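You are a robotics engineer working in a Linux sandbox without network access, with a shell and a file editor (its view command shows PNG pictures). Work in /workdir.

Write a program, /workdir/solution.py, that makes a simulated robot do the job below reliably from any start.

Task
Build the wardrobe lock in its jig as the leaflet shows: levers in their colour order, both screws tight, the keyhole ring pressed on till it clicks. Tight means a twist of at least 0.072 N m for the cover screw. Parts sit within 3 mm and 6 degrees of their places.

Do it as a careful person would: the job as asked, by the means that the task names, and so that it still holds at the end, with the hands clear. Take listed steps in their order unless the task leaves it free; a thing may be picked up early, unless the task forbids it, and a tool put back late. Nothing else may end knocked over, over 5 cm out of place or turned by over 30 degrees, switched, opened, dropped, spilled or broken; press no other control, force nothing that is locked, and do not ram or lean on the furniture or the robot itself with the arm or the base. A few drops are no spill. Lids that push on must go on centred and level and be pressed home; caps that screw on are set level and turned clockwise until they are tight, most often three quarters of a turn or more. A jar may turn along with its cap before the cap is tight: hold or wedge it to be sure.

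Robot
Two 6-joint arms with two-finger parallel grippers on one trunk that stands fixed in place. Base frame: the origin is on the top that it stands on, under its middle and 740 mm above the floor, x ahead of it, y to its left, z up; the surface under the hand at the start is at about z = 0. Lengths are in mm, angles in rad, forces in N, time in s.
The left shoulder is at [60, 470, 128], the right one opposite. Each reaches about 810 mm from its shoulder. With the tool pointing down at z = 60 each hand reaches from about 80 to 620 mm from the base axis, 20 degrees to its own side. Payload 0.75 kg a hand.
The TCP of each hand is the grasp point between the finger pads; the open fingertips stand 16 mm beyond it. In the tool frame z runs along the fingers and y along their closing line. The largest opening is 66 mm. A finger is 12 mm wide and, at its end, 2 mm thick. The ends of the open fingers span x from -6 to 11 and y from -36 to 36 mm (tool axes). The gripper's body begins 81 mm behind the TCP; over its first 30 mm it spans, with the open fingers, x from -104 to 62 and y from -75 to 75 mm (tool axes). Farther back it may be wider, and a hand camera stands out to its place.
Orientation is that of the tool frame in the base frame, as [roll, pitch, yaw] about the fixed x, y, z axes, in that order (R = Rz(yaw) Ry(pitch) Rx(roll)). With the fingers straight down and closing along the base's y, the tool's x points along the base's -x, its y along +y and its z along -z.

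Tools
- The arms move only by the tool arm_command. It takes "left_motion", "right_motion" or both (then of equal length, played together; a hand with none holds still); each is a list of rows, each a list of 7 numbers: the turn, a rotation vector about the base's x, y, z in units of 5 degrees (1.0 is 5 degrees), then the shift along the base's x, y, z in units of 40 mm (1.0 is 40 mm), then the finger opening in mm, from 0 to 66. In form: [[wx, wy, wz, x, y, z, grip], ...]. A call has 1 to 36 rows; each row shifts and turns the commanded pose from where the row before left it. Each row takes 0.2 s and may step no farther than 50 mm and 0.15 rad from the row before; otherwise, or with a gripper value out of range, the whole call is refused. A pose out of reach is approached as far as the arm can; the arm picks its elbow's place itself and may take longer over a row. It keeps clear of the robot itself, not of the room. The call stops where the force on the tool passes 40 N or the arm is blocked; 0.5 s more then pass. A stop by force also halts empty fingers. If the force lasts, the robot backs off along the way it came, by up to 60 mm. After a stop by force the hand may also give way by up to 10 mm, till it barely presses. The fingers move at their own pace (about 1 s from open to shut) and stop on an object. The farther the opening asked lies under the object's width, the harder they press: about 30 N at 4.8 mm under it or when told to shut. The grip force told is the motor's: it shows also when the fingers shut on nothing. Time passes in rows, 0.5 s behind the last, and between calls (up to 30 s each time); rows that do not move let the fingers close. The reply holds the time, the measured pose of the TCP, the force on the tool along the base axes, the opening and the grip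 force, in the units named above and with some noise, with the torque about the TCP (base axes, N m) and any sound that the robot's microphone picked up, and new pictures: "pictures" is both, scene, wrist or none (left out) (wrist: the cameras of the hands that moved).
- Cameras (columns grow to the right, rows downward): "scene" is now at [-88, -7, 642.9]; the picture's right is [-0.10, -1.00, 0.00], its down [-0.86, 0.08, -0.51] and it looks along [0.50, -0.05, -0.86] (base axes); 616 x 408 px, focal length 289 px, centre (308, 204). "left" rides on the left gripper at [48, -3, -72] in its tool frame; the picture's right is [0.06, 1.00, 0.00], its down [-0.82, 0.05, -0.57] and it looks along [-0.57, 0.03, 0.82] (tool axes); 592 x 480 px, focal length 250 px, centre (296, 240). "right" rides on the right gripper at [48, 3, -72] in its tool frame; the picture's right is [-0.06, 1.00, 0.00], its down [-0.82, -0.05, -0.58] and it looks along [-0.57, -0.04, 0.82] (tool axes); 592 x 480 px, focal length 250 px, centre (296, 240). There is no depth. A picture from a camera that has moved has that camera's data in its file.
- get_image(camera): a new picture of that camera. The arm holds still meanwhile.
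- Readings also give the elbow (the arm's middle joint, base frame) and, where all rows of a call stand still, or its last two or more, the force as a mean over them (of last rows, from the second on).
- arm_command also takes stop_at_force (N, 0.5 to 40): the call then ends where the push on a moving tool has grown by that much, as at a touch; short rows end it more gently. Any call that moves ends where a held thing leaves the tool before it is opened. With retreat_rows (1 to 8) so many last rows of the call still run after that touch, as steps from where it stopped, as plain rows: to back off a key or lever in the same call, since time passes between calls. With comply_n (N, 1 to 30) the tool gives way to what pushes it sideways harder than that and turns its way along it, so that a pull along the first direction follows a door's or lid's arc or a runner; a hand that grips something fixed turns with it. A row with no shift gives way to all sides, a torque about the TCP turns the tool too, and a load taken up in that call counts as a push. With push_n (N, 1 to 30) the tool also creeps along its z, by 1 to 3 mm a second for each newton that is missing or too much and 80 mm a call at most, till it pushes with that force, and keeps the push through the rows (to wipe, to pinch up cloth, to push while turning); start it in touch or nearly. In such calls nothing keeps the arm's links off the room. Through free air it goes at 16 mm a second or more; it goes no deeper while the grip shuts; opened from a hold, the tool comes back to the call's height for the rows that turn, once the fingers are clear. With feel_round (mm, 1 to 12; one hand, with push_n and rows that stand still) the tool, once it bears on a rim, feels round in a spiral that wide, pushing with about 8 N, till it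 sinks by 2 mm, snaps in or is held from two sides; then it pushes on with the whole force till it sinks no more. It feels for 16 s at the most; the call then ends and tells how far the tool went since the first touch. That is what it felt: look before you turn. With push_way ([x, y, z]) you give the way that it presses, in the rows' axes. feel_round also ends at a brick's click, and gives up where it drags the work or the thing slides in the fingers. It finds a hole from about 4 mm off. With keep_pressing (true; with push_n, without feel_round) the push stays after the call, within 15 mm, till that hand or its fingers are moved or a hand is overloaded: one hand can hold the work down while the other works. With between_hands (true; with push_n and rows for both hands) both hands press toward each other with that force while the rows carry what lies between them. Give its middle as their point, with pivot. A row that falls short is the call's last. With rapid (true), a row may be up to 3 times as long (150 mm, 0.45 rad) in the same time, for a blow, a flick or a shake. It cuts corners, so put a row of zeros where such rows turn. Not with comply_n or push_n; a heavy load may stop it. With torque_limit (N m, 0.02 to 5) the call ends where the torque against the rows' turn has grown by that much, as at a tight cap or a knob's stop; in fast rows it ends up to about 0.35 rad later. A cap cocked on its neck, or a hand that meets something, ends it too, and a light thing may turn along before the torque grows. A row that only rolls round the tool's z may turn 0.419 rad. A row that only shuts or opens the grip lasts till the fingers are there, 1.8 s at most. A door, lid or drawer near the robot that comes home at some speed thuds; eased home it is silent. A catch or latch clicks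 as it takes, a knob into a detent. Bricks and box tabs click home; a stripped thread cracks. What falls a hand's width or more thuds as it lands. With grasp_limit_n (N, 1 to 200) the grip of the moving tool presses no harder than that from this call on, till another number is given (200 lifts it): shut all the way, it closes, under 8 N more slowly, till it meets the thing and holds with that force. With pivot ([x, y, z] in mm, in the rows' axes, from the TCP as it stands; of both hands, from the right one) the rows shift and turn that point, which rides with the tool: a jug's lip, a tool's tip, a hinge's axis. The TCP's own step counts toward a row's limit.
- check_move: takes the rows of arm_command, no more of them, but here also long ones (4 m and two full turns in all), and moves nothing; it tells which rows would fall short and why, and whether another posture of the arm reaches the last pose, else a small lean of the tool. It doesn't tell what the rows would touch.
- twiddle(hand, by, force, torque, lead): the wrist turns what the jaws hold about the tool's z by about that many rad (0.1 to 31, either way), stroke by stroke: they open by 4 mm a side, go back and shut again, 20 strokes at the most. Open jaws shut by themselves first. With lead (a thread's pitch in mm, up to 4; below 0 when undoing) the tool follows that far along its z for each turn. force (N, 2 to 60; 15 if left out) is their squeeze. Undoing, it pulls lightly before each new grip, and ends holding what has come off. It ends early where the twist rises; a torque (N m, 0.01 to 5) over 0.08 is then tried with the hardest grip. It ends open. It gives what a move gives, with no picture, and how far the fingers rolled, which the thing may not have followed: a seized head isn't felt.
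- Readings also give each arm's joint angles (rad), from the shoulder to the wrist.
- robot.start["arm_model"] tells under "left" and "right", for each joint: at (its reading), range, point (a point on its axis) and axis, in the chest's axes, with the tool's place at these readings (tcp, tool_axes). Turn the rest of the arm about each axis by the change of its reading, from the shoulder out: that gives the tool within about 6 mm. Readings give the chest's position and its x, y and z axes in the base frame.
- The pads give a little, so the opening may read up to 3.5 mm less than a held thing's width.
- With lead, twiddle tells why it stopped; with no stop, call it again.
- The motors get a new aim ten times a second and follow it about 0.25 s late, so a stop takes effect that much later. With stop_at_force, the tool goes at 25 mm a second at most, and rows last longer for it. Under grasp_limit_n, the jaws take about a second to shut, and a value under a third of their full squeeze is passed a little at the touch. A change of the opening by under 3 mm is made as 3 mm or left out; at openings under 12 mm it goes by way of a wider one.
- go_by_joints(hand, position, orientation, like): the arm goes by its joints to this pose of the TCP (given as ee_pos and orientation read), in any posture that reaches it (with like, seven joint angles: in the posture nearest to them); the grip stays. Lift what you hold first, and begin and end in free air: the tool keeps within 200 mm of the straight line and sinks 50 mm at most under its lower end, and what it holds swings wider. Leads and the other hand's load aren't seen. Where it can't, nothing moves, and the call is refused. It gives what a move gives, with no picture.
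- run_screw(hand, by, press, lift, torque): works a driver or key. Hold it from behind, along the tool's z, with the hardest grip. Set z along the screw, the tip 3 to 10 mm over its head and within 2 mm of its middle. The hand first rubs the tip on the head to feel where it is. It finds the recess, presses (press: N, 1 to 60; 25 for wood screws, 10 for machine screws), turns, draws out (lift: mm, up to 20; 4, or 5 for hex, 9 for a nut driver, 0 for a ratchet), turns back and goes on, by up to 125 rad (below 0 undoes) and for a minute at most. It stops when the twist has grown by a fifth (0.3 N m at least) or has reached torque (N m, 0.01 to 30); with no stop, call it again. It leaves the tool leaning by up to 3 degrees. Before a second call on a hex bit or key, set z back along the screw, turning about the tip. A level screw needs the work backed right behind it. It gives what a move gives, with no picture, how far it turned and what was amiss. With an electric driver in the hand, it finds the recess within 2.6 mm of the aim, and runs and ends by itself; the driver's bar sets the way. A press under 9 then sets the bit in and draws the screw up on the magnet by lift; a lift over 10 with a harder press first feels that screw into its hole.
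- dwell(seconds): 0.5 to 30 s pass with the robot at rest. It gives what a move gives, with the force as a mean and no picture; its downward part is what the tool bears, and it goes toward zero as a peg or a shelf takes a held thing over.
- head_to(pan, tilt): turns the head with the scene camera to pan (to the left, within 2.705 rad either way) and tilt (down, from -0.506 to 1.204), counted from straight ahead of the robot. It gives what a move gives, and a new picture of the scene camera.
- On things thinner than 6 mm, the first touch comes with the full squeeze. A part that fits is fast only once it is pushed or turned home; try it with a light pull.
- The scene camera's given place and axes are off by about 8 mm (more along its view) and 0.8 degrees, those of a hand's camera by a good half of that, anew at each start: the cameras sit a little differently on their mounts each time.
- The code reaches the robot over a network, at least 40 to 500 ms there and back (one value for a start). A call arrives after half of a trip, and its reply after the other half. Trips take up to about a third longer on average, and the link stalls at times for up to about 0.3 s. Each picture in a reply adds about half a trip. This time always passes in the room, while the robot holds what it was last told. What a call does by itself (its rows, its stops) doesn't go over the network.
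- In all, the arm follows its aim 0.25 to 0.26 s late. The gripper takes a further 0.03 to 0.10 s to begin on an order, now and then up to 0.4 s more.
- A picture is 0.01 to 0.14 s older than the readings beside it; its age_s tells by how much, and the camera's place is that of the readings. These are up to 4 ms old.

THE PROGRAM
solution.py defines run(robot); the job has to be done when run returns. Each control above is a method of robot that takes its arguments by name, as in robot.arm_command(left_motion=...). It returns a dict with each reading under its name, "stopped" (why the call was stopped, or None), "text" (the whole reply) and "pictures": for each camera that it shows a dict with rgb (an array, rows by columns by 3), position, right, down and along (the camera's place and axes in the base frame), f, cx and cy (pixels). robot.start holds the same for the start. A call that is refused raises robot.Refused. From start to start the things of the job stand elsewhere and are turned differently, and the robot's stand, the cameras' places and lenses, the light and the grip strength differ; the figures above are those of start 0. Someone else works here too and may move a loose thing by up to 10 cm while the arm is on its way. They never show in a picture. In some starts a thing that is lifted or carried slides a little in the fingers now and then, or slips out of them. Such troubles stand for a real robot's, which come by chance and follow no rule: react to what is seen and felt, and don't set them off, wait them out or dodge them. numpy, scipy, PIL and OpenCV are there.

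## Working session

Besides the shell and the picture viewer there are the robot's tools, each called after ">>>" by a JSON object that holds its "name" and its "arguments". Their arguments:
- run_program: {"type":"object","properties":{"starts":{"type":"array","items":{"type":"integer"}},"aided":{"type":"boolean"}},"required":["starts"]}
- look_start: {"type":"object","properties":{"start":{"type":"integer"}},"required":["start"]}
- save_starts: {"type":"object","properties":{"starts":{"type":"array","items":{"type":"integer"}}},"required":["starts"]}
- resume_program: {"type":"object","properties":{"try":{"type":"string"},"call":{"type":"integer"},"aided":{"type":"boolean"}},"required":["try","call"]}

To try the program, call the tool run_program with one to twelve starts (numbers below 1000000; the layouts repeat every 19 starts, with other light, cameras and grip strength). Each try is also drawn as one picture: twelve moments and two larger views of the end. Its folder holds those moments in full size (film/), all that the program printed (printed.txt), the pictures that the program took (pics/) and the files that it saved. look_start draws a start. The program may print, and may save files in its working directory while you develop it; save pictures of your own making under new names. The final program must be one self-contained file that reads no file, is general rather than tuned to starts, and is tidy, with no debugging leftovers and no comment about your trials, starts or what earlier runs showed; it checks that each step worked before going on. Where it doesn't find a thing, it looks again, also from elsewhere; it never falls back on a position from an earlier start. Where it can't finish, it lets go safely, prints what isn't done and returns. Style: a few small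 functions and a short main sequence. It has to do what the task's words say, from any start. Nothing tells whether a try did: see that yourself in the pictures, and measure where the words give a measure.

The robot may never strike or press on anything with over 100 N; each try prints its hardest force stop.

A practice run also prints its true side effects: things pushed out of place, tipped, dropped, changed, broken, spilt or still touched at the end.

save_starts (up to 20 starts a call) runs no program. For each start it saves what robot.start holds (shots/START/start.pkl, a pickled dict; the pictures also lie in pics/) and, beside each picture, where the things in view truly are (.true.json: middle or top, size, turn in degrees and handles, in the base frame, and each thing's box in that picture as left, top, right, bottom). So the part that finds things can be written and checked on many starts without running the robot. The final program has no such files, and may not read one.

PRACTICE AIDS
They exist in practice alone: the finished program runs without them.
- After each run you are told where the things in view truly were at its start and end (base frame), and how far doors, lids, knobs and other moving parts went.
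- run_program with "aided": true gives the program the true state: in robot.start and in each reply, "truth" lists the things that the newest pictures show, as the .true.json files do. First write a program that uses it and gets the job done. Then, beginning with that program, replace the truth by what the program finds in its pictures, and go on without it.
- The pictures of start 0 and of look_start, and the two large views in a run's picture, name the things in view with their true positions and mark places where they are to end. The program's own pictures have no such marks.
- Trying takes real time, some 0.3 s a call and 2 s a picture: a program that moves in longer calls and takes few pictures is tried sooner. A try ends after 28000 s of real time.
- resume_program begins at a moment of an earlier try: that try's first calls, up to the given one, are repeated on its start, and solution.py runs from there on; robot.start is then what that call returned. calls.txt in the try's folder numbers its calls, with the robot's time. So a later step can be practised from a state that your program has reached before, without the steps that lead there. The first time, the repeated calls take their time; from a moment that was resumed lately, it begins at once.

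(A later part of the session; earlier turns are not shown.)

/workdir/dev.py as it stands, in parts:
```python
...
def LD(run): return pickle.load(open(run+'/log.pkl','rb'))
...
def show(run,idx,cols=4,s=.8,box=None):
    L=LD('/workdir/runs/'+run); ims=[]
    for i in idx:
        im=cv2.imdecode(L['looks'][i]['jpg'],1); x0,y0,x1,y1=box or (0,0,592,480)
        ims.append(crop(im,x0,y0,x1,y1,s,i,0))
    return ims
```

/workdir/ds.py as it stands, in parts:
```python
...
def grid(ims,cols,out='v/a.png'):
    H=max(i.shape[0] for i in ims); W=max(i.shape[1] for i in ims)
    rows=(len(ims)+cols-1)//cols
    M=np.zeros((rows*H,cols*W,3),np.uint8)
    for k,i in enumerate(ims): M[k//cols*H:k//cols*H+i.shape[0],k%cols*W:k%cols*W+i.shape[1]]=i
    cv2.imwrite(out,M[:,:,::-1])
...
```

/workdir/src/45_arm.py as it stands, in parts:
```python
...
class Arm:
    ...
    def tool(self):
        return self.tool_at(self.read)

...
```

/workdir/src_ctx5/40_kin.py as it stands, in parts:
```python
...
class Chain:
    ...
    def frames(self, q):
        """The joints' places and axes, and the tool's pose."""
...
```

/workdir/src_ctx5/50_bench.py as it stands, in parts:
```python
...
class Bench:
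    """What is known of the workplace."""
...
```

>>> {"name": "run_program", "arguments": {"starts": [2,3,4,9,12,15], "aided": true}}

```text
start 2: the program ran to its end; ended at 877 s after 347 calls; force stops 1, the hardest at 40 N; side effects: none; picture: runs/040_start2/film.png
truly, at the start (base frame, mm): lock case middle [377.0, -123.0, 24.0], turned -18.0 degrees; lock bolt middle [313.0, -289.0, 31.0], turned -90.0 degrees; guide sleeve middle [332.0, -30.0, 9.0], turned -103.0 degrees; key barrel middle [455.0, -251.0, 14.0], turned 97.0 degrees; red lock lever middle [351.0, 208.0, 23.0], turned -90.0 degrees; white lock lever middle [236.0, 107.0, 23.0], turned -89.0 degrees; blue lock lever middle [293.0, 205.0, 23.0], turned -98.0 degrees; purple lock lever middle [350.0, 111.0, 23.0], turned -86.0 degrees; green lock lever middle [242.0, 214.0, 21.0], turned -90.0 degrees; black lock lever middle [297.0, 124.0, 23.0], turned -92.0 degrees; lock cover middle [388.0, -290.0, 23.0], turned -90.0 degrees; cover screw middle [316.0, 4.0, 4.0], turned 28.0 degrees; keyhole ring middle [422.0, 192.0, 4.0], turned 14.0 degrees; lock leaflet middle [584.0, -68.0, 133.0], turned -90.0 degrees; new spring middle [243.0, 460.0, 20.0], turned -90.0 degrees; cross screwdriver middle [322.0, -453.0, 15.0], turned 20.0 degrees
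truly, at the end (base frame, mm): lock case middle [253.0, -79.0, 27.0], turned -90.0 degrees; lock bolt middle [313.0, -289.0, 31.0], turned -90.0 degrees; guide sleeve middle [332.0, -35.0, 9.0], turned -109.0 degrees; key barrel middle [237.0, -79.0, 29.0], turned -19.0 degrees; red lock lever middle [351.0, 208.0, 23.0], turned -90.0 degrees; white lock lever middle [236.0, 107.0, 23.0], turned -89.0 degrees; blue lock lever middle [293.0, 205.0, 23.0], turned -98.0 degrees; purple lock lever middle [350.0, 111.0, 23.0], turned -86.0 degrees; green lock lever middle [242.0, 214.0, 21.0], turned -90.0 degrees; black lock lever middle [297.0, 124.0, 23.0], turned -92.0 degrees; lock cover middle [253.0, -79.0, 34.0], turned -90.0 degrees; keyhole ring middle [237.0, -79.0, 39.0], turned -6.0 degrees; cross screwdriver middle [320.0, -449.0, 15.0], turned 21.0 degrees; new spring middle [243.0, 460.0, 20.0], turned -90.0 degrees; bridge plate middle [283.0, 640.0, 92.0], turned -90.0 degrees; latch tongue middle [293.0, 640.0, 87.0], turned -90.0 degrees
the second screw could not be picked up
cpu 84 looks 94 calls 347

start 3: the program ran to its end; ended at 2306 s after 733 calls; force stops 1, the hardest at 41 N; side effects: none; picture: runs/040_start3/film.png
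truly, at the start (base frame, mm): lock case middle [214.0, -266.0, 27.0], turned 90.0 degrees; lock bolt middle [313.0, -239.0, 31.0], turned -90.0 degrees; guide sleeve middle [155.0, 87.0, 9.0], turned 66.0 degrees; key barrel middle [328.0, 73.0, 14.0], turned 80.0 degrees; red lock lever middle [352.0, 250.0, 23.0], turned -90.0 degrees; white lock lever middle [233.0, 178.0, 23.0], turned -93.0 degrees; blue lock lever middle [293.0, 250.0, 23.0], turned -89.0 degrees; purple lock lever middle [352.0, 158.0, 23.0], turned -90.0 degrees; green lock lever middle [230.0, 258.0, 23.0], turned -90.0 degrees; black lock lever middle [295.0, 169.0, 23.0], turned -89.0 degrees; lock cover middle [388.0, -247.0, 23.0], turned -90.0 degrees; cover screw middle [462.0, -295.0, 4.0], turned -47.0 degrees; keyhole ring middle [442.0, -14.0, 4.0], turned 49.0 degrees; lock leaflet middle [582.0, -30.0, 133.0], turned -90.0 degrees; cross screwdriver middle [378.0, -397.0, 15.0], turned 26.0 degrees; new spring middle [243.0, 510.0, 20.0], turned -90.0 degrees
truly, at the end (base frame, mm): lock case middle [253.0, -29.0, 27.0], turned -89.0 degrees; lock bolt middle [313.0, -239.0, 31.0], turned -90.0 degrees; guide sleeve middle [155.0, 87.0, 9.0], turned 66.0 degrees; key barrel middle [236.0, -29.0, 29.0], turned 140.0 degrees; red lock lever middle [352.0, 250.0, 23.0], turned -90.0 degrees; white lock lever middle [233.0, 178.0, 23.0], turned -93.0 degrees; blue lock lever middle [293.0, 250.0, 23.0], turned -89.0 degrees; purple lock lever middle [352.0, 158.0, 23.0], turned -90.0 degrees; green lock lever middle [230.0, 258.0, 23.0], turned -90.0 degrees; black lock lever middle [302.0, 162.0, 21.0], turned -87.0 degrees; lock cover middle [253.0, -30.0, 34.0], turned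 -90.0 degrees; cover screw middle [234.0, 11.0, 37.0], turned 133.0 degrees; cover screw middle [236.0, -74.0, 38.0], turned -58.0 degrees; keyhole ring middle [236.0, -30.0, 40.0], turned -5.0 degrees; cross screwdriver middle [375.0, -399.0, 15.0], turned 21.0 degrees; new spring middle [243.0, 510.0, 20.0], turned -90.0 degrees
the second screw was not found
cpu 198 looks 248 calls 733

start 4: the program ran to its end; ended at 1374 s after 487 calls; force stops 1, the hardest at 40 N; side effects: none; picture: runs/040_start4/film.png
truly, at the start (base frame, mm): lock case middle [90.0, -142.0, 21.0], turned 14.0 degrees; lock bolt middle [227.0, -188.0, 21.0], turned -83.0 degrees; guide sleeve middle [73.0, 222.0, 9.0], turned 141.0 degrees; key barrel middle [276.0, -42.0, 14.0], turned 150.0 degrees; red lock lever middle [301.0, 308.0, 23.0], turned -90.0 degrees; white lock lever middle [182.0, 208.0, 23.0], turned -90.0 degrees; blue lock lever middle [240.0, 308.0, 23.0], turned -90.0 degrees; purple lock lever middle [301.0, 223.0, 23.0], turned -92.0 degrees; green lock lever middle [182.0, 302.0, 23.0], turned -86.0 degrees; black lock lever middle [241.0, 208.0, 23.0], turned -90.0 degrees; lock cover middle [338.0, -190.0, 23.0], turned -90.0 degrees; cover screw middle [360.0, 75.0, 4.0], turned -166.0 degrees; cover screw middle [282.0, 120.0, 4.0], turned -22.0 degrees; keyhole ring middle [280.0, 11.0, 4.0], turned -79.0 degrees; lock leaflet middle [503.0, 42.0, 133.0], turned -86.0 degrees; cross screwdriver middle [336.0, -294.0, 15.0], turned 3.0 degrees
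truly, at the end (base frame, mm): lock case middle [203.0, 21.0, 27.0], turned -89.0 degrees; lock bolt middle [227.0, -188.0, 21.0], turned -83.0 degrees; guide sleeve middle [73.0, 222.0, 9.0], turned 141.0 degrees; key barrel middle [187.0, 21.0, 29.0], turned 101.0 degrees; red lock lever middle [301.0, 308.0, 23.0], turned -90.0 degrees; white lock lever middle [182.0, 208.0, 23.0], turned -90.0 degrees; blue lock lever middle [240.0, 308.0, 23.0], turned -90.0 degrees; purple lock lever middle [301.0, 223.0, 23.0], turned -92.0 degrees; green lock lever middle [182.0, 302.0, 23.0], turned -86.0 degrees; black lock lever middle [241.0, 208.0, 23.0], turned -90.0 degrees; lock cover middle [203.0, 21.0, 34.0], turned -89.0 degrees; cover screw middle [186.0, -21.0, 37.0], turned 32.0 degrees; keyhole ring middle [187.0, 21.0, 39.0], turned -62.0 degrees; cross screwdriver middle [331.0, -294.0, 15.0], turned -1.0 degrees; new spring middle [193.0, 560.0, 20.0], turned -90.0 degrees; handle leaflet middle [532.0, 740.0, 133.0], turned -90.0 degrees
cpu 108 looks 135 calls 487

start 9: the program ran to its end; ended at 792 s after 319 calls; force stops 1, the hardest at 40 N; side effects: none; picture: runs/040_start9/film.png
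truly, at the start (base frame, mm): lock case middle [221.0, -225.0, 27.0], turned -83.0 degrees; lock bolt middle [313.0, -239.0, 31.0], turned -90.0 degrees; guide sleeve middle [431.0, 110.0, 9.0], turned -53.0 degrees; key barrel middle [455.0, -220.0, 14.0], turned -58.0 degrees; red lock lever middle [351.0, 258.0, 23.0], turned -90.0 degrees; white lock lever middle [232.0, 158.0, 23.0], turned -90.0 degrees; blue lock lever middle [293.0, 265.0, 23.0], turned -87.0 degrees; purple lock lever middle [355.0, 162.0, 23.0], turned -84.0 degrees; green lock lever middle [236.0, 260.0, 23.0], turned -89.0 degrees; black lock lever middle [292.0, 162.0, 23.0], turned -94.0 degrees; lock cover middle [388.0, -245.0, 23.0], turned -87.0 degrees; keyhole ring middle [390.0, 62.0, 13.0], turned -147.0 degrees; lock leaflet middle [582.0, -30.0, 133.0], turned -90.0 degrees; cross screwdriver middle [436.0, -352.0, 15.0], turned -2.0 degrees; new spring middle [243.0, 510.0, 20.0], turned -90.0 degrees
truly, at the end (base frame, mm): lock case middle [253.0, -29.0, 27.0], turned -89.0 degrees; lock bolt middle [313.0, -239.0, 31.0], turned -90.0 degrees; key barrel middle [237.0, -30.0, 29.0], turned 134.0 degrees; red lock lever middle [351.0, 258.0, 23.0], turned -90.0 degrees; white lock lever middle [232.0, 158.0, 23.0], turned -90.0 degrees; blue lock lever middle [293.0, 265.0, 23.0], turned -87.0 degrees; purple lock lever middle [355.0, 162.0, 23.0], turned -84.0 degrees; green lock lever middle [236.0, 260.0, 23.0], turned -89.0 degrees; black lock lever middle [292.0, 162.0, 23.0], turned -94.0 degrees; lock cover middle [253.0, -30.0, 34.0], turned -89.0 degrees; cover screw middle [235.0, 12.0, 37.0], turned 146.0 degrees; cover screw middle [456.0, -8.0, 4.0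], turned 19.0 degrees; keyhole ring middle [237.0, -30.0, 39.0], turned -95.0 degrees; cross screwdriver middle [433.0, -360.0, 15.0], turned -6.0 degrees; new spring middle [243.0, 510.0, 20.0], turned -90.0 degrees; bridge plate middle [283.0, 690.0, 92.0], turned -90.0 degrees
the second screw could not be picked up
cpu 71 looks 80 calls 319

start 12: the program ran to its end; ended at 1064 s after 410 calls; force stops 1, the hardest at 40 N; side effects: none; picture: runs/040_start12/film.png
truly, at the start (base frame, mm): lock case middle [204.0, -311.0, 22.0], turned -33.0 degrees; lock bolt middle [348.0, -293.0, 21.0], turned -89.0 degrees; guide sleeve middle [470.0, -81.0, 9.0], turned 158.0 degrees; key barrel middle [120.0, -159.0, 14.0], turned -51.0 degrees; red lock lever middle [401.0, 208.0, 23.0], turned -90.0 degrees; white lock lever middle [282.0, 108.0, 23.0], turned -90.0 degrees; blue lock lever middle [338.0, 207.0, 23.0], turned -92.0 degrees; purple lock lever middle [402.0, 108.0, 23.0], turned -90.0 degrees; green lock lever middle [285.0, 200.0, 23.0], turned -87.0 degrees; black lock lever middle [327.0, 115.0, 19.0], turned -97.0 degrees; lock cover middle [438.0, -290.0, 23.0], turned -90.0 degrees; cover screw middle [490.0, -9.0, 4.0], turned -21.0 degrees; cover screw middle [488.0, -199.0, 4.0], turned -118.0 degrees; keyhole ring middle [502.0, 47.0, 4.0], turned 98.0 degrees; cross screwdriver middle [303.0, -406.0, 15.0], turned 2.0 degrees; lock leaflet middle [632.0, -80.0, 133.0], turned -90.0 degrees
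truly, at the end (base frame, mm): lock case middle [303.0, -79.0, 27.0], turned -89.0 degrees; lock bolt middle [348.0, -293.0, 21.0], turned -89.0 degrees; guide sleeve middle [470.0, -81.0, 9.0], turned 158.0 degrees; red lock lever middle [401.0, 208.0, 23.0], turned -90.0 degrees; white lock lever middle [282.0, 108.0, 23.0], turned -90.0 degrees; blue lock lever middle [338.0, 207.0, 23.0], turned -92.0 degrees; purple lock lever middle [402.0, 108.0, 23.0], turned -90.0 degrees; green lock lever middle [285.0, 200.0, 23.0], turned -87.0 degrees; black lock lever middle [327.0, 115.0, 19.0], turned -97.0 degrees; lock cover middle [303.0, -80.0, 34.0], turned -89.0 degrees; cover screw middle [284.0, -39.0, 37.0], turned 67.0 degrees; keyhole ring middle [287.0, -80.0, 40.0], turned 10.0 degrees; new spring middle [293.0, 460.0, 20.0], turned -90.0 degrees; cross screwdriver middle [302.0, -408.0, 15.0], turned -3.0 degrees; bridge plate middle [333.0, 640.0, 92.0], turned -90.0 degrees; latch tongue middle [343.0, 640.0, 87.0], turned -90.0 degrees
cpu 109 looks 113 calls 410

start 15: the program ran to its end; ended at 1149 s after 447 calls; force stops 1, the hardest at 40 N; side effects: none; picture: runs/040_start15/film.png
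truly, at the start (base frame, mm): lock case middle [389.0, -1.0, 24.0], turned -133.0 degrees; lock bolt middle [275.0, -194.0, 21.0], turned -86.0 degrees; guide sleeve middle [452.0, 325.0, 9.0], turned -7.0 degrees; key barrel middle [158.0, -8.0, 14.0], turned -51.0 degrees; red lock lever middle [350.0, 291.0, 23.0], turned -89.0 degrees; white lock lever middle [232.0, 208.0, 23.0], turned -90.0 degrees; blue lock lever middle [290.0, 308.0, 23.0], turned -90.0 degrees; purple lock lever middle [334.0, 209.0, 13.0], turned -88.0 degrees; green lock lever middle [236.0, 293.0, 23.0], turned -90.0 degrees; black lock lever middle [290.0, 227.0, 23.0], turned -87.0 degrees; lock cover middle [388.0, -192.0, 23.0], turned -96.0 degrees; cover screw middle [432.0, 150.0, 4.0], turned 0.0 degrees; keyhole ring middle [181.0, 79.0, 4.0], turned 70.0 degrees; lock leaflet middle [575.0, -27.0, 133.0], turned -88.0 degrees; new spring middle [243.0, 560.0, 20.0], turned -90.0 degrees; cross screwdriver middle [334.0, -354.0, 15.0], turned -5.0 degrees
truly, at the end (base frame, mm): lock case middle [253.0, 21.0, 27.0], turned -89.0 degrees; lock bolt middle [275.0, -194.0, 21.0], turned -86.0 degrees; key barrel middle [237.0, 20.0, 29.0], turned -6.0 degrees; red lock lever middle [350.0, 291.0, 23.0], turned -89.0 degrees; white lock lever middle [232.0, 208.0, 23.0], turned -90.0 degrees; blue lock lever middle [290.0, 308.0, 23.0], turned -90.0 degrees; purple lock lever middle [334.0, 209.0, 13.0], turned -88.0 degrees; green lock lever middle [236.0, 293.0, 23.0], turned -90.0 degrees; black lock lever middle [290.0, 227.0, 23.0], turned -87.0 degrees; lock cover middle [253.0, 20.0, 34.0], turned -88.0 degrees; cover screw middle [235.0, 61.0, 37.0], turned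 11.0 degrees; cover screw middle [213.0, -48.0, 16.0], turned 161.0 degrees; keyhole ring middle [237.0, 20.0, 40.0], turned 63.0 degrees; cross screwdriver middle [299.0, -329.0, 14.0], turned -41.0 degrees; new spring middle [243.0, 560.0, 20.0], turned -90.0 degrees; bridge plate middle [283.0, 740.0, 92.0], turned -90.0 degrees
cpu 73 looks 93 calls 447
```

```bash
cd /workdir; cut -c1-190 runs/040_start4/notes.txt | grep -v "settle\| miss" | sed -n '1,200p' | awk 'NR<=62 || /upright|swung|run|back|!!|\)\)/ || NR%4==0'
```

```text
62/22 ==== done survey
67/24 inspect case 0.86 0.83 [2.8 0.7 0.4]
67/24  plan right 0.11 -0.00
69/25  hover 0.84 640 [-0.3  0.3  0. ]
74/25  grip -0.49 57.10 [1.5 0.1 0.4]
77/26  held 0.79 602 [-0.2  0.1 -0.3 -0.1 -0.  -0.2]
83/27  held 0.80 602 [-0. -0.  0. -0. -0. -0.]
86/27  lower 0 1.33 [1.  0.8 1.  0.8] [0.5 2.8 7.3]
91/28 seated 0.85 0.85 [ 0.8  0.2 -0.4] [0.3 0.  0.2] [([204, 20, 27], -90, 0)]
91/28 ==== done case
95/30 inspect key barrel 0.77 0.80 [2.9 0.3 0.5]
95/30  plan right 0.01 -0.00
97/31  hover 0.84 109 [ 0.3  0.1 -0.1]
102/31  grip -0.47 10.80 [ 0.4 -0.5  0.6]
105/32  held 0.83 52 [ 0.4  0.5  0.2  0.2 -0.1 -0.2]
116/33  held 0.83 51 [-0.1  0.   0.1  0.2  0.1  0. ]
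120/34  held 0.82 53 [ 0.1 -0.   0.   0.1 -0.1 -0.1]
123/34  lower 0 0.38 [0.2 1.1] [-0.2  1.6  7.2]
128/35 seated 0.80 0.80 [ 0.7  0.2 -0.4] [ 0.  -0.4 -0.1] [([187, 21, 29], 104, 0)]
128/35 ==== done key barrel
132/37 inspect cover 0.95 0.84 [ 3.2 -0.2  0.1]
132/37  plan right 0.42 -0.00
134/38  hover 0.86 272 [ 0.   0.1 -0.1]
138/38  grip -0.57 56.80 [ 0.2 -0.   0.7]
141/39  held 0.82 247 [-0.1  0.1  0.  -0.3 -0.2  0.1]
151/40  held 0.82 247 [ 0.   0.   0.  -0.2 -0.   0. ]
157/41  held 0.82 247 [-0.1  0.  -0.   0.1 -0.1 -0.1]
168/42  held 0.83 247 [ 0.2 -0.   0.1  0.   0.2 -0. ]
171/42  lower 1.52 1.21 [0.9 0.3 0.9 0.3] [0.1 2.4 6.7]
176/43 seated 0.88 0.88 [ 0.4  0.  -0.1] [-0.1  0.1  0. ] [([204, 20, 34], -90, 0)]
176/43 ==== done cover
206/56 inspect keyhole ring 0.83 0.69 [3.2 0.2 0.8]
206/56  plan right 0.02 -0.00
208/57  hover 0.71 144 [ 0.3  0.6 -0.2]
213/57  grip 0.05 20.40 [ 0.2 -0.5  0.8]
216/58  held 0.73 100 [-0.  -0.4  0.1  0.6 -0.7  0.1]
225/59  held 0.76 100 [ 0.1  0.1 -0.2  0.3 -0.7 -0. ]
230/59    )) heard: snap
231/59   press 4 [-0.6  0.2 -0.2 -0.1 -1.  -0.2] [ 0.9  4.7 18.6] 20.40
232/59   press 8 [-0.4  0.2  0.5 -0.1 -1.1 -0.2] [ 4.8 18.2 33.9] 20.40
233/59    !! arm_command stopped in row 3 (right hand): the force on the tool passed its limit at 40 N (the readings are from after the stop); the commanded pose is now the measured one []
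233/59   press 12 [-0.3  0.3  0.5 -0.  -1.2 -0.2] [1.6 6.8 5.2] 20.40
234/59  lower 0 -0.48 [-0.1  0.8] [1.  6.7 4.8]
239/60 seated 0.80 0.80 [ 0.1 -0.   1.1] [ 0.3  0.4 -0.1] [([187, 20, 39], -62, 0)]
239/60 ==== done keyhole ring
244/62 inspect first screw 0.69 0.69 [ 3.   0.3 -0.5]
244/62  plan left 1.93 40.00
246/63  hover 0.66 63 [ 1.1  0.  -0.1]
256/63  grip 0.86 7.80 [-2.2  2.8  0.6]
259/64  held 0.63 23 [-0.  -0.3 -0.   0.1  0.  -0. ]
270/65  held 0.65 24 [-0.1  0.2  0.  -0.  -0.1  0.1]
272/65   felt the left tool went since the first touch: [-0.3, 1.2, 0.1] | stops so far: 1, the hardest at 40 N
272/65  lower 0.22 0.94 [-0.5  0.9] [0.2 3.  4.5]
277/66 seated 0.69 0.69 [-0.6  0.9  1.5] [0.2 0.3 0. ] [([360, 75, 4], -166, 79), ([185, 61, 37], -71, 0)]
277/66 ==== done first screw
281/68 inspect second screw 0.69 0.39 [-52.   54.1   8.2]
285/70 inspect second screw 0.67 0.61 [ 3.6  0.9 -0.4]
285/70  plan left 15.82 75.00
287/71  hover 0.70 78 [-0.2 -0.3  0.1]
291/71  grip -0.24 7.90 [0.8 0.1 0.6]
292/71  relay 2.32 [341.2  -7.6   1.4]
302/73 again second screw 0.65 [ 3.4  0.1 -0.6]
304/74  hover 0.66 65 [-0.1  0.9  0.2]
333/77  held 0.75 23 [-0.   0.  -0.  -0.1  0.   0.1]
340/78 ==== done second screw
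380/95 inspect screwdriver 0.49 0.29 [-368.   261.2   -4.5]
420/113 inspect screwdriver 0.42 0.23 [-160.6  272.    -1.7]
464/132  hover 0.65 329 [0.1 1.  0. ]
474/132   swung [ 0.3 -2.   8.  -0.6  1.   0.4] 31.20
478/133  upright 0.32 149 [-15.5   8.4 164.1] [ 8.1  1.9 17.1] [([215, -40, 164], 105, 81)] [ 0.9  1.6 -5.9]
478/133 ==== done driver
481/133   swung [ 0.3 -1.5 -9.3 -0.5 -1.4  0.6] 30.80
486/134 back [([331, -294, 15], -1, 0)] [ 6.3 -1.  -3.3]
```

```bash
cd /workdir && for n in 2 3 9 12 15; do echo "== $n"; cut -c1-150 runs/040_start$n/notes.txt | grep  "seated\|!!\|))\|upright\|swung\|press [48] \|relay\|back" | sed 's/ (the readings.*//; s/arm_command stopped in row//'; done
```

```text
== 2
78/27 seated 0.84 0.84 [-0.  -0.3 -0.6] [ 0.1 -0.1  0.2] [([253, -80, 27], -90, 0)]
104/33 seated 0.79 0.79 [ 0.6  0.6 -1. ] [-0.1  0.2 -0.1] [([237, -80, 29], -19, 0)]
134/39 seated 0.90 0.90 [ 0.4  0.4 -0. ] [-0.1  0.2 -0.1] [([253, -79, 34], -90, 0)]
179/54    )) heard: snap
179/54   press 4 [-0.   0.3  0.6  0.2 -0.4  0.1] [-2.4  5.2 12.9] 19.20
180/54   press 8 [ 0.   0.1  0.7  0.2 -0.3  0.1] [  4.  -14.4  26.5] 19.20
181/54    !!  4 (left hand): the force on the tool passed its limit at 40 N
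187/55 seated 0.69 0.69 [-0.2  0.7  1.7] [-0.1 -0.2  0.4] [([236, -79, 39], -6, 0)]
222/62 seated 0.65 0.65 [-0.3 -1.  -0.3] [ 0.1 -0.   0. ] [([235, -38, 37], 117, 0), ([316, 4, 4], 28, 75)]
333/91   swung [ 5.7  0.5  6.5 -0.6  1.2  0.7] 31.40
337/92  upright 0.47 146 [-13.6   9.3 164.4] [ 8.2  1.3 17.2] [([261, -144, 155], 108, 81)] [-5.3 -1.9 -3.9]
341/92   swung [-0.5 -0.  -3.7  0.1 -1.1 -0.1] 31.20
346/93 back [([320, -449, 15], 21, 0)] [-1.6 -2.3 -3.1]
== 3
85/27 seated 0.80 0.80 [0.4 0.5 0.4] [-0.   0.2  0.2] [([253, -30, 27], -90, 0)]
142/47 seated 0.73 0.73 [-0.3  0.4  0.9] [ 0.9 -0.7 -0. ] [([237, -29, 29], 141, 0)]
168/53 seated 0.89 0.89 [ 0.3  0.1 -0.7] [ 0.1 -0.3  0.1] [([253, -30, 34], -90, 0)]
242/71   press 4 [ 0.6  0.7  2.4 -0.3 -0.1  0. ] [ 2.  -7.3 13.6] 19.20
243/71   press 8 [ 4.2  0.4  4.1 -0.3  0.9 -0. ] [  6.  -18.6  22.6] 19.10
244/71    !!  5 (left hand): the force on the tool passed its limit at 41 N
250/72 seated 0.72 0.72 [-0.4  0.8  1.6] [ 0.4 -0.5 -0.3] [([237, -28, 40], -8, 0)]
286/80 seated 0.73 0.65 [-0.7 -0.8  2.3] [0.  0.2 0. ] [([234, 11, 37], 133, 0)]
355/100 seated 0.28 0.05 [ 0.8 -1.2  2.2] [-0.   0.1 -0. ] [([234, 11, 37], 133, 0), ([173, -97, 4], -134, 75)]
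414/120    !!  2 (right hand): it sank and bears again, or is held from two sides; the commanded pose is now the measured on
419/121 seated 0.30 0.30 [-0.8 -1.2 -0.8] [0.  0.1 0. ] [([234, 11, 37], 133, 0), ([236, -74, 38], -58, 45)]
719/245   swung [ 2.6 -1.1  6.9 -0.   1.1  0.8] 31.90
723/246  upright 0.46 167 [-12.6  -0.1 164.3] [ 8.8 -1.5 16.9] [([264, -91, 155], 103, 81)] [ 3.7 -1.7 -4.4]
727/246   swung [-0.5  0.2 -5.8  0.1 -1.4  0.2] 31.00
732/247 back [([375, -399, 15], 21, 0)] [ 2.2  0.5 -5.2]
== 9
45/15    !! arm_command None ["right hand out of reach, approached as far as the arm can: row 17 (row 17: the arm would meet the robot's body; short b
81/27 seated 0.87 0.87 [-0.1 -0.7  0.4] [-0.1 -0.3 -0.1] [([253, -30, 27], -90, 0)]
113/33 seated 0.80 0.80 [ 0.5 -0.  -0.9] [ 0.1  0.3 -0.1] [([237, -30, 29], 137, 0)]
153/41 seated 0.91 0.91 [ 0.1 -0.  -1.3] [ 0.1  0.4 -0.1] [([253, -31, 34], -90, 0)]
235/60   press 4 [-0.6  0.7 -0.8 -0.1 -0.9 -0.1] [ 3.2 -9.7 20. ] 19.00
236/60    )) heard: snap
236/60   press 8 [ 0.1  0.8  1.5 -0.1 -0.9 -0.1] [ 3.3 -9.6 27. ] 19.00
237/60    !!  3 (left hand): the force on the tool passed its limit at 40 N
243/61 seated 0.76 0.76 [-0.1 -0.2  0.2] [ 0.  -0.5  0.1] [([237, -31, 39], -96, 0)]
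267/67 seated 0.70 0.70 [ 0.8 -1.1  2.2] [-0.1  0.3  0.1] [([235, 11, 37], 145, 0), ([451, -9, 4], 87, 75)]
306/77   swung [-0.1 -1.1  5.3 -0.2  1.   0.3] 31.90
310/78  upright 0.44 115 [-17.6   1.2 163.2] [ 7.8  1.1 16.4] [([265, -91, 157], 91, 81)] [ 3.2  0.8 -2.2]
313/78   swung [ -1.5  -1.6 -16.4  -0.3  -1.9   0.4] 31.50
318/79 back [([433, -360, 15], -6, 22)] [ 2.8  6.9 -5.4]
== 12
116/40 seated 0.80 0.80 [ 0.5 -0.1 -1.2] [0.1 0.5 0.2] [([303, -80, 27], -90, 0)]
143/46 seated 0.70 0.70 [ 0.1  0.5 -0.9] [0.2 0.2 0.1] [([286, -81, 29], -53, 0)]
178/53 seated 0.88 0.88 [0.7 0.2 1. ] [-0.3 -0.5 -0.2] [([303, -80, 34], -90, 0)]
235/69   press 4 [-1.5  0.8 -2.   0.3  0.6  0.7] [ 10.3 -22.8  10.3] 20.00
236/69   press 8 [-5.7  1.6 -0.8  0.3 -0.3  0.8] [  6.7 -18.3  15.4] 19.20
237/69    !!  3 (left hand): the force on the tool passed its limit at 40 N
243/70 seated 0.78 0.78 [ 0.5 -0.2  0.5] [ 1.  -0.6  0.1] [([286, -78, 40], 7, 0)]
277/76 seated 0.73 0.73 [-1.  -0.7 -1.7] [-0.1  0.3  0.1] [([285, -38, 37], 68, 2), ([488, -199, 4], -118, 75)]
304/83    !!  6 (right hand): the held thing left the tool; the commanded pose is now the measured one []
310/85 seated 0.24 0.24 [-0.8  0.7  5.5] [0.2 0.2 0. ] [([352, -147, 15], 99, 71)]
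382/107 seated 0.64 0.64 [-0.2 -1.1 -0.7] [ 0.1  0.1 -0. ] [([284, -39, 37], 66, 0), ([286, -121, 37], 168, 0)]
396/110   swung [ 4.2  0.1  5.4 -0.7  0.7  0.4] 32.00
400/111  upright 0.48 223 [-12.2   7.3 164. ] [ 8.9  1.4 16.7] [([311, -143, 159], 116, 81)] [-3.4 -5.  -2.4]
404/111   swung [-1.3 -0.9 -1.9  0.1 -1.   0.3] 31.40
409/112 back [([302, -408, 15], -3, 0)] [-5.9 -0.5 -5.5]
== 15
90/28 seated 0.89 0.89 [ 0.2  0.2 -0.5] [ 0.3 -0.   0.7] [([253, 20, 27], -89, 0)]
138/37 seated 0.85 0.85 [ 0.4 -0.6 -0.1] [-0.3 -0.9 -0.1] [([236, 19, 29], -7, 0)]
165/43 seated 0.89 0.89 [ 0.4  0.1 -0.1] [-0.1  0.1  0. ] [([253, 20, 34], -89, 0)]
217/58 seated 0.80 0.80 [ 0.6 -0.9  0.3] [ 0.6 -1.2  0. ] [([237, 20, 40], 46, 0)]
231/61    !!  4 (left hand): the held thing left the tool; the commanded pose is now the measured one []
261/67  relay 2.09 [142.1  87.4   1.5]
302/73 seated 0.68 0.68 [-0.9 -0.3 -0.2] [ 0.1 -0.1  0. ] [([235, 61, 37], 10, 0), ([432, 150, 4], 0, 75)]
342/81 seated 0.43 0.43 [-1.1  0.6 -0.7] [-0.1 -0.3  0. ] [([235, 61, 37], 11, 0), ([235, -23, 39], -30, 75)]
357/84   swung [ 3.1 -1.5  7.1 -0.   1.3  0.4] 31.60
361/85  upright 0.23 211 [ -8.6  -6.1 156.9] [ 6.5 -0.3  8.8] [([267, -45, 156], 83, 79)] [4.2 0.3 3.6]
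375/86    !! run_screw the bit has slid off the head []
397/88    !! run_screw the bit has slid off the head []
420/91    !!  3 (right hand): the torque grew by the amount asked; the commanded pose is now the measured one []
441/91    !!  21 (right hand): the force on the tool passed its limit at 40 N
441/91   swung [ -44.5   -2.3 -106.7   -0.8  -21.6   -1.5] 25.20
446/92 back [([299, -328, 14], -41, 115)] [ 35.3 -26.7  -2.1]
```

```bash
cd /workdir && cat > t.py <<'E'
from dev import *
X=[];Y=[]
for r in sorted(glob.glob('runs/040*')):
    L=LD(r); b=Bench(SimpleNamespace(start=L['start'])); x=[];y=[]
    for c,h,ok,aim,q,F,M,w,g in L['moves']:
        if not ok: continue
        arm=b.arms[h=='left']; pl,ax,T=arm.chain.frames(q)
        J=np.r_[np.cross(ax,T[:3,3]-pl).T/1000,ax.T]
        x.append(aim-q); y.append(-J.T@np.r_[F,M])
    x=np.array(x);y=np.array(y); print(r[-7:],(x*y).sum(0)/(x*x).sum(0), 'grip',max(m[8] for m in L['moves'] if m[1]=='right'),max(m[8] for m in L['moves'] if m[1]=='left'))
    X+=list(x);Y+=list(y)
X=np.array(X);Y=np.array(Y); k=(X*Y).sum(0)/(X*X).sum(0); print(k,(Y-k*X).std(0),Y.std(0))
i=np.argsort(-np.abs(X[:,1]))[:8]; print(np.c_[X[i]*1000,Y[i]])
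E
python t.py
```

```text
start12 [  0.53  43.45  71.49   0.25 -23.72   0.47] grip 27.9 27.6
start15 [  4.88  59.14  49.83   1.34 -22.8    1.43] grip 32.6 32.6
_start2 [ 22.61 111.67 120.66  -0.63 -14.74  -0.1 ] grip 26.5 26.5
_start3 [ -3.63  16.22  57.86  -0.91 -25.51  -0.03] grip 27.8 27.6
_start4 [  8.05  54.59  77.14  -2.48 -22.83  -0.15] grip 33.5 33.5
_start9 [  9.11  49.73  73.42   0.78 -17.61  -0.12] grip 33.9 33.8
[  3.61  49.48  64.72  -0.46 -23.17   0.19] [0.46 1.96 2.01 0.29 1.26 0.04] [0.46 2.39 2.13 0.29 1.27 0.04]
[[   5.75 -138.23  252.79  -21.98 -221.51   10.8    -0.38    1.53    5.64   -0.31    5.27    0.03]
 [   5.6   -87.08  153.04  -16.15 -137.87   13.5    -0.17    2.95    5.38    0.03    4.33    0.03]
 [  10.19  -81.97  180.79  -71.65 -186.82   87.73   -0.82    2.18    5.75   -0.01    4.68   -0.02]
 [   2.65  -80.89  125.45   20.3  -109.66  -29.04    0.4     1.14    4.42   -0.21    4.17   -0.06]
 [ -10.71  -77.64  154.83   69.52 -159.74  -84.48    0.94    1.8     5.9    -0.11    4.91   -0.01]
 [   1.07   68.     13.47  -32.8    37.88    7.51   -0.37   11.24   11.09   -1.84    5.14   -0.06]
 [   0.74   65.34  -42.09    1.74   28.     10.23    0.72    1.99    2.76    0.08    2.62   -0.01]
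 [   0.89  -63.75   12.73   10.58   -4.96    3.44   -0.24   -3.     -1.44    0.73    0.56   -0.01]]
```

```bash
cd /workdir && cat > t.py <<'E'
from dev import *
np.set_printoptions(precision=1)
for r,c0,c1 in (('4',226,234),('2',174,181),('9',231,236),('12',231,237)):
    L=LD('runs/040_start'+r); b=Bench(SimpleNamespace(start=L['start']))
    for c,h,ok,aim,q,F,M,w,g in L['moves']:
        if not c0<=c<=c1 or not ok: continue
        arm=b.arms[h=='left']; pl,ax,T=arm.chain.frames(q)
        J=np.r_[np.cross(ax,T[:3,3]-pl).T/1000,ax.T]
        print(c,(aim-q)*1000,(arm.chain.tool(aim)-T)[:3,3],F,M,-J.T@np.r_[F,M])
    print(q)
E
python t.py
```

```text
226 [-1.7  9.  -9.8  1.9  8.2 -0.2] [ 0.6  0.3 -1.8] [-0.3, 3.2, 6.0] [-0.28, 0.01, 0.0] [-0.6  3.   2.3 -0.2  0.3 -0. ]
227 [-1.7 10.1 -5.5  1.9  3.8 -0.2] [ 0.5 -0.1 -3.6] [-1.4, -1.9, 6.8] [-0.31, -0.03, 0.0] [-0.4  3.   1.  -0.1 -0.8 -0. ]
228 [-1.  11.1 -1.7  1.9  1.   0.5] [ 0.  -0.6 -5.1] [-0.6, -1.7, 9.4] [-0.35, 0.0, 0.04] [-0.1  4.3  1.8  0.1 -0.7  0. ]
229 [-1.  13.4 -0.6  1.8  0.6  0.5] [-0.1 -1.  -6.6] [-1.4, -0.9, 11.2] [-0.35, 0.0, 0.02] [-0.6  5.3  2.5 -0.1 -0.6  0. ]
230 [-1.2 15.6 -2.8  1.8  0.6  0.3] [ 0.1 -0.6 -7.1] [2.6, 9.4, 16.3] [-0.44, 0.1, 0.03] [0.  8.6 6.9 0.  1.4 0. ]
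231 [ 1.4 27.9  8.8 -3.4  5.   4.2] [ -1.6  -5.7 -16.5] [0.9, 4.7, 18.6] [-0.15, -0.05, 0.04] [-0.2  9.7  6.5  0.   0.8  0. ]
232 [ 1.3 54.8 17.8 -3.7  8.7  4.2] [ -3.1 -11.7 -32.4] [4.8, 18.2, 33.9] [-0.43, -0.03, -0.04] [ 0.  18.3 14.6  0.1  3.3 -0. ]
234 [0. 0. 0. 0. 0. 0.] [0. 0. 0.] [1.0, 6.7, 4.8] [-0.34, 0.09, -0.01] [-0.4  2.6  2.9 -0.2  1.  -0. ]
[ 0.1 -0.1  1.7  0.   1.6  0.2]
174 [-1.  -0.7  1.6  4.1 -1.9  0.3] [-0.1 -0.1 -0. ] [0.1, -2.0, 4.8] [0.39, 0.05, 0.01] [-0.3  2.5  1.7 -0.   0.2 -0. ]
176 [ 0.6  4.2 -4.7  0.1  4.2  3.6] [-0.4 -0.2 -1. ] [1.4, -5.3, 6.5] [0.43, 0.07, -0.05] [-0.2  3.7  3.1  0.   0.9  0.1]
177 [ 0.8  5.5 -2.8 -0.2  3.9  3.9] [-0.5  0.3 -2.4] [0.7, -5.2, 8.4] [0.44, 0.06, 0.03] [-0.5  4.8  3.7 -0.1  0.9 -0. ]
178 [ 0.5  6.1  0.1 -0.3  2.4  3.7] [-0.5  0.8 -3.7] [3.2, -11.2, 13.7] [0.52, 0.04, 0.0] [-0.1  8.3  7.   0.   2.3  0. ]
179 [ 1.1 29.5 11.  -3.  14.6  0.3] [ -2.5   7.8 -21.1] [-2.4, 5.2, 12.9] [-0.34, -0.22, 0.02] [-0.4  7.5  3.3 -0.1 -0.2  0. ]
180 [ 0.7 56.6 29.8 -2.6 24.1 -0.2] [ -5.3  17.3 -42.6] [4.0, -14.4, 26.5] [-0.2, 0.06, 0.0] [-0.2 16.7 12.8 -0.3  4.1 -0. ]
[ 0.2 -0.1  1.7 -0.   1.6  0.1]
231 [ 1.1 11.8 -2.5  0.2  1.8  6.2] [-0.8  0.4 -5.5] [4.2, -15.0, 14.7] [0.41, 0.04, -0.07] [-0.7  8.6  7.7 -0.2  2.5  0.1]
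232 [ 0.7 12.8  0.7  0.9 -2.3  1.7] [-0.8  0.5 -7. ] [-0.6, 1.1, 12.0] [-0.14, -0.13, -0.05] [-0.1  6.4  3.3 -0.  -0.2  0. ]
233 [ 0.7 14.1  3.4  0.9 -6.2  1.7] [-0.8  0.5 -8.5] [-0.1, -0.2, 12.7] [0.07, -0.04, -0.03] [-0.1  6.7  3.6 -0.  -0.2  0. ]
234 [  0.6  15.1   6.7   0.9 -10.5   1.7] [ -0.8   0.6 -10. ] [1.8, -5.4, 15.1] [0.42, 0.05, -0.06] [-0.1  8.   5.3  0.   0.6  0. ]
235 [ 0.1 31.6  4.6  0.8  5.8 -2.8] [ -2.    4.7 -17.9] [3.2, -9.7, 20.0] [-0.23, -0.09, 0.0] [-0.2 11.6  8.6 -0.2  2.1  0. ]
236 [ 0.2 58.9  9.8  1.   9.2 -2.5] [ -3.8   9.3 -33.4] [3.3, -9.6, 27.0] [0.19, 0.1, 0.01] [-0.1 14.9 10.1 -0.2  1.5 -0. ]
[ 0.2 -0.1  1.7  0.   1.6  0.2]
231 [ 1.9 10.9  0.1 -4.5 -2.6  3.8] [-0.5  0.3 -6.5] [5.2, -10.8, 2.1] [0.33, 0.12, -0.11] [ 0.2  1.7  3.4 -0.3  2.   0. ]
232 [ 2.6 14.8 -4.4 -5.3  0.5  5.3] [-0.7 -0.  -7.4] [5.0, -9.7, 2.9] [0.31, 0.14, -0.09] [ 0.3  2.1  3.4 -0.3  1.9 -0. ]
233 [ 1.4 19.3 -4.8 -4.5  0.2  3.8] [-0.3  0.3 -9.9] [3.6, -6.9, 3.2] [0.34, 0.1, -0.15] [ 0.2  2.1  2.7 -0.2  1.3  0.1]
234 [ 1.7 21.6 -3.  -5.6 -0.9  4.5] [ -0.5   0.8 -11.9] [3.9, -6.8, 5.2] [0.39, 0.15, -0.16] [ 0.4  3.2  3.4 -0.3  1.3  0. ]
235 [  1.2  37.1   3.3 -22.2  21.5   9.1] [ -2.1   8.8 -24.4] [10.3, -22.8, 10.3] [0.04, 0.05, -0.03] [ 0.2  7.8  9.9 -1.3  5.1  0. ]
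236 [  1.1  68.   13.5 -32.8  37.9   7.5] [ -5.5  18.2 -45.6] [6.7, -18.3, 15.4] [-0.83, -0.31, 0.3] [-0.4 11.2 11.1 -1.8  5.1 -0.1]
[ 0.2 -0.1  1.7  0.   1.5  0.2]
```

```bash
cd /workdir && for n in 2 3 9 12 15; do echo "== $n"; awk '/done keyhole/{f=1} /screwdriver/{f=0} f' runs/040_start$n/notes.txt | grep -v "settle\| miss\|seated\|done\|hover" | sed 's/ (the readings.*//; s/arm_command stopped in row//; s/the .* tool went since the first touch//; s/| stops.*//; s/; the commanded.*//; s/ screw//' | cut -c1-110 | head -${N:-28} | paste -sd'|' | sed 's/  */ /g'; done
```

```text
== 2
192/57 inspect first 0.75 0.62 [-1.7 3. -0. ]|192/57 plan right 2.27 40.00|203/58 grip 0.76 7.90 [-0.4 -0.1 -0.9]|206/59 held 0.61 25 [-0.3 0.1 -0.1 -0.1 -0.1 0. ]|210/60 held 0.70 27 [-0.7 -0.1 -0.4 0.1 0.1 -0.1]|215/61 held 0.59 28 [ 0.1 -0.1 -0. -0.1 -0.1 0.1]|217/61 felt : [-0.2, 0.2, -0.6] |217/61 lower 0 -2.49 [-0.7 0.1] [-4.4 14.9 12.5]|226/64 inspect second 0.75 0.10 [ 444.2 -298.9 3.7]|230/66 inspect second 0.71 0.65 [-4.9 3.2 -0.6]|230/66 plan right 7.21 40.00|241/69 again second 0.60 [-4.4 2.6 0.3]|241/69 plan right 6.80 -50.00|253/72 again second 0.63 [-4.7 2.4 0.8]|253/72 plan right 6.88 -50.00|264/75 again second 0.63 [-5.2 1.6 0.8]|264/75 plan right 7.51 40.00|275/78 again second 0.66 [-4.2 1.8 0.5]|275/78 plan right 7.55 40.00|286/81 again second 0.60 [-4.2 2.7 0. ]|286/81 plan right 8.12 -50.00|300/84 again second 0.60 [-4.7 2.4 0.9]|300/84 plan right 8.90 45.00|311/87 again second 0.64 [-5. 2.7 0.8]|311/87 plan right 7.66 45.00
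== 3
255/74 inspect first 0.65 0.29 [234. 196.9 12.7]|260/76 inspect first 0.68 0.59 [ 0.3 -0.2 -1. ]|260/76 plan right 2.06 40.00|268/77 grip 0.21 7.90 [-0.4 -0.9 0.2]|272/78 held 0.61 26 [-0.3 0. -0.2 0. -0.1 0. ]|279/79 held 0.63 25 [ 0.1 0. 0. 0. -0.1 0. ]|281/79 felt : [-1.9, 0.3, -0.8] |281/79 lower 0 -1.23 [-1.7 -0.1] [ 5. -21.5 6. ]|290/82 inspect second 0.65 0.37 [234.6 196.6 15.9]|295/84 inspect second 0.68 0.30 [ 434.8 -284.3 4.6]|321/95 inspect second 0.67 0.52 [ 0.4 0.6 -0.4]|321/95 plan right 2.08 40.00|333/96 grip 1.20 7.80 [-0.9 -0.1 -1. ]|336/97 held 0.60 22 [-0. 0.2 0. -0.1 0.1 0.1]|342/98 held 0.72 23 [-0.1 0.1 -0. -0.1 0. 0. ]|348/99 held 0.77 23 [-0. 0. 0. -0. -0. 0.]|350/99 felt : [0.4, -2.8, -2.9] |350/99 lower 0 -2.00 [ 0.1 -3.3] [ -4.1 -19.8 2.9]|359/102 inspect second 0.67 0.26 [-76.7 -66.2 -1.7]|363/104 inspect second 0.68 0.32 [ 0.7 184.9 -23.8]|392/116 inspect second 0.65 0.60 [0. 0.1 1.5]|392/116 plan right 1.76 40.00|400/117 grip 0.01 7.90 [-0.5 -0.2 0.2]|404/118 held 0.68 33 [ 3.1 1.3 -2.2 -0.3 -12.1 -0.2]|409/119 held 0.57 34 [-0.1 0. -0. 0. -0. -0. ]|412/120 held 0.56 34 [ 0. 0. 0. 0. -0. -0.]|414/120 !! 2 (right hand): it sank and bears again, or is held from two sides|414/120 felt : [2.4, -4.8, -5.0] 
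== 9
248/63 inspect first 0.70 0.68 [3.4 0.8 0.7]|248/63 plan right 1.81 40.00|254/64 grip 0.61 8.00 [-1.1 0. -0.1]|257/65 held 0.83 25 [ 0.3 -0.1 0.2 -0. 0.2 0. ]|260/66 held 0.87 27 [-0. -0. 0. -0. 0.2 0. ]|262/66 felt : [-0.4, 0.0, -0.1] |262/66 lower 0 -0.89 [-0.2 1. ] [ -2.6 -16.3 8.8]|271/69 inspect second 0.70 0.28 [-128.4 -15.5 -24.2]|275/71 inspect second 0.72 0.65 [ 4. -1.7 -1. ]|275/71 plan right 20.26 75.00|286/72 grip 1.64 0.00 [ 0.8 -4. -4.4]|292/74 again second 0.68 [ 4.6 -1.2 -1.8]
== 12
247/72 inspect first 0.65 0.75 [-1. -3.8 0.2]|247/72 plan left 1.85 40.00|262/73 grip 0.25 8.00 [-1.5 -1.1 0.7]|265/74 held 0.70 23 [-0. -0.1 0. 0. -0.1 -0. ]|270/75 held 0.84 25 [-0.1 0.2 -0. 0. 0. 0. ]|272/75 felt : [-0.3, 0.9, -0.2] |272/75 lower 0 -0.29 [-1. -0.4] [-8.8 5.3 4.9]|281/78 inspect second 0.65 0.41 [528.7 -11. 14.4]|286/80 inspect second 0.68 0.57 [-2.9 -3.8 -0.6]|286/80 plan right 9.03 -60.00|295/81 grip 2.55 7.20 [ 0.3 -2. -2.4]|298/82 held 0.68 35 [-1.5 0.3 -0.1 1.4 6.5 0. ]|301/83 held 0.67 36 [ 0.1 0.2 0.2 0.9 -0.4 -0.3]|304/83 !! 6 (right hand): the held thing left the tool|305/84 held 0.03 18 [ 0. -0. 0. 0. -0. -0.]|315/87 inspect second 0.65 0.35 [175.9 117.4 -0.6]|320/89 inspect second 0.68 0.18 [ 449. -192.7 11.5]|348/101 inspect second 0.71 0.53 [-2.9 -1.7 -0.9]|348/101 plan right 2.01 40.00|358/102 grip 1.77 7.80 [-3.4 -1.2 -0.1]|361/103 held 0.66 24 [ 0. -0.1 0. 0. 0.1 -0. ]|365/104 held 0.66 24 [ 0.1 0.1 0.1 0.1 -0. -0.1]|371/105 held 0.68 24 [-0. 0.1 0.1 0.1 -0. -0.1]|375/106 held 0.68 24 [ 0. 0.1 0.1 0.1 -0. -0.1]|377/106 felt : [-0.3, -0.8, 0.0] |377/106 lower 0.73 0.58 [-0.6 -0.6] [-4.6 -8.2 3.1]
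== 15
221/60 inspect first 0.66 0.69 [ 4.4 1.1 -0.2]|221/60 plan left 10.39 -65.00|230/61 grip 2.62 7.50 [ 1.4 -1.1 -2.7]|231/61 !! 4 (left hand): the held thing left the tool|236/63 again first 0.66 [ 5. 0.7 -0.9]|236/63 plan left 10.88 -65.00|249/66 again first 0.71 [ 5.1 0.6 -0.1]|249/66 plan right 11.63 60.00|260/67 grip 2.88 7.50 [-2.4 0. -2.7]|261/67 relay 2.09 [142.1 87.4 1.5]|272/69 again first 0.69 [ 3.4 -0.4 -0.3]|272/69 plan right 1.87 40.00|286/70 grip 1.17 7.80 [-3.2 -0.9 0.6]|289/71 held 0.77 24 [-0.1 0.1 -0.1 0. 0.1 -0. ]|295/72 held 0.82 23 [-0.1 -0. -0. -0. 0.1 0. ]|297/72 felt : [0.4, 1.0, -0.2]|297/72 lower 0 -0.50 [0.3 2.4] [-4.3 -5.6 9.4]|307/75 inspect second 0.66 0.27 [-132.3 22.8 -22.4]|311/77 inspect second 0.64 0.70 [ 4. -2.5 0.1]|311/77 plan left 1.93 40.00|324/78 grip 1.43 7.80 [-1.1 -0.7 -1. ]|327/79 held 0.82 25 [ 0.2 0. 0.2 -0. 0.1 0. ]|335/80 held 0.80 25 [-0. -0. 0. -0.1 0.1 0.1]|337/80 felt : [-2.3, -2.7, -4.4]|337/80 lower 0 -0.58 [-2.1 -3.7] [-4.1 6.4 8.4]
```

```bash
cd /workdir && cat > t.py <<'E'
from dev import *
ims=[]
for r,ids in (('3',[99,120]),('15',[80]),('4',[77]),('12',[106]),('9',[66])):
    ims+=show('040_start'+r,ids,s=4,box=(256,140,336,230))
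grid(ims,3)
E
python t.py; grep -h "^348/99\|^412/120\|^34[0-9]/98" runs/040_start3/notes.txt; grep "^33[0-9]/" runs/040_start15/notes.txt | cut -c1-100;  grep "^2[345][0-9]/" runs/040_start2/notes.txt | cut -c1-100
```

```text
342/98  held 0.72 23 [-0.1  0.1 -0.  -0.1  0.   0. ]
342/98  miss [-0.7 -0.1  8.7]
347/98   settle 5 [ 0.   0.2 -0.8]
348/99  held 0.77 23 [-0.  0.  0. -0. -0.  0.]
348/99  miss [-0.6 -0.2  7.7]
412/120  held 0.56 34 [ 0.  0.  0.  0. -0. -0.]
412/120  miss [ 0.4 -0.1  9.6]
334/79   settle 7 [ 0.1 -0.2  1. ]
335/80  held 0.80 25 [-0.  -0.   0.  -0.1  0.1  0.1]
335/80  miss [-0.1 -0.4 10. ]
337/80   felt the left tool went since the first touch: [-2.3, -2.7, -4.4]
337/80  lower 0 -0.58 [-2.1 -3.7] [-4.1  6.4  8.4]
230/66 inspect second screw 0.71 0.65 [-4.9  3.2 -0.6]
230/66  plan right 7.21 40.00
232/67  hover 0.68 67 [-0.   0.9  0.1]
233/67   settle 1 [-0.4  0.1 -0.1]
241/69 again second screw 0.60 [-4.4  2.6  0.3]
241/69  plan right 6.80 -50.00
244/70  hover 0.72 75 [-0.4 -0.5 -0. ]
245/70   settle 1 [0.1 0.6 0.6]
253/72 again second screw 0.63 [-4.7  2.4  0.8]
253/72  plan right 6.88 -50.00
255/73  hover 0.63 25 [-0.3  0.1  0. ]
256/73   settle 1 [0.  0.6 1. ]
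```

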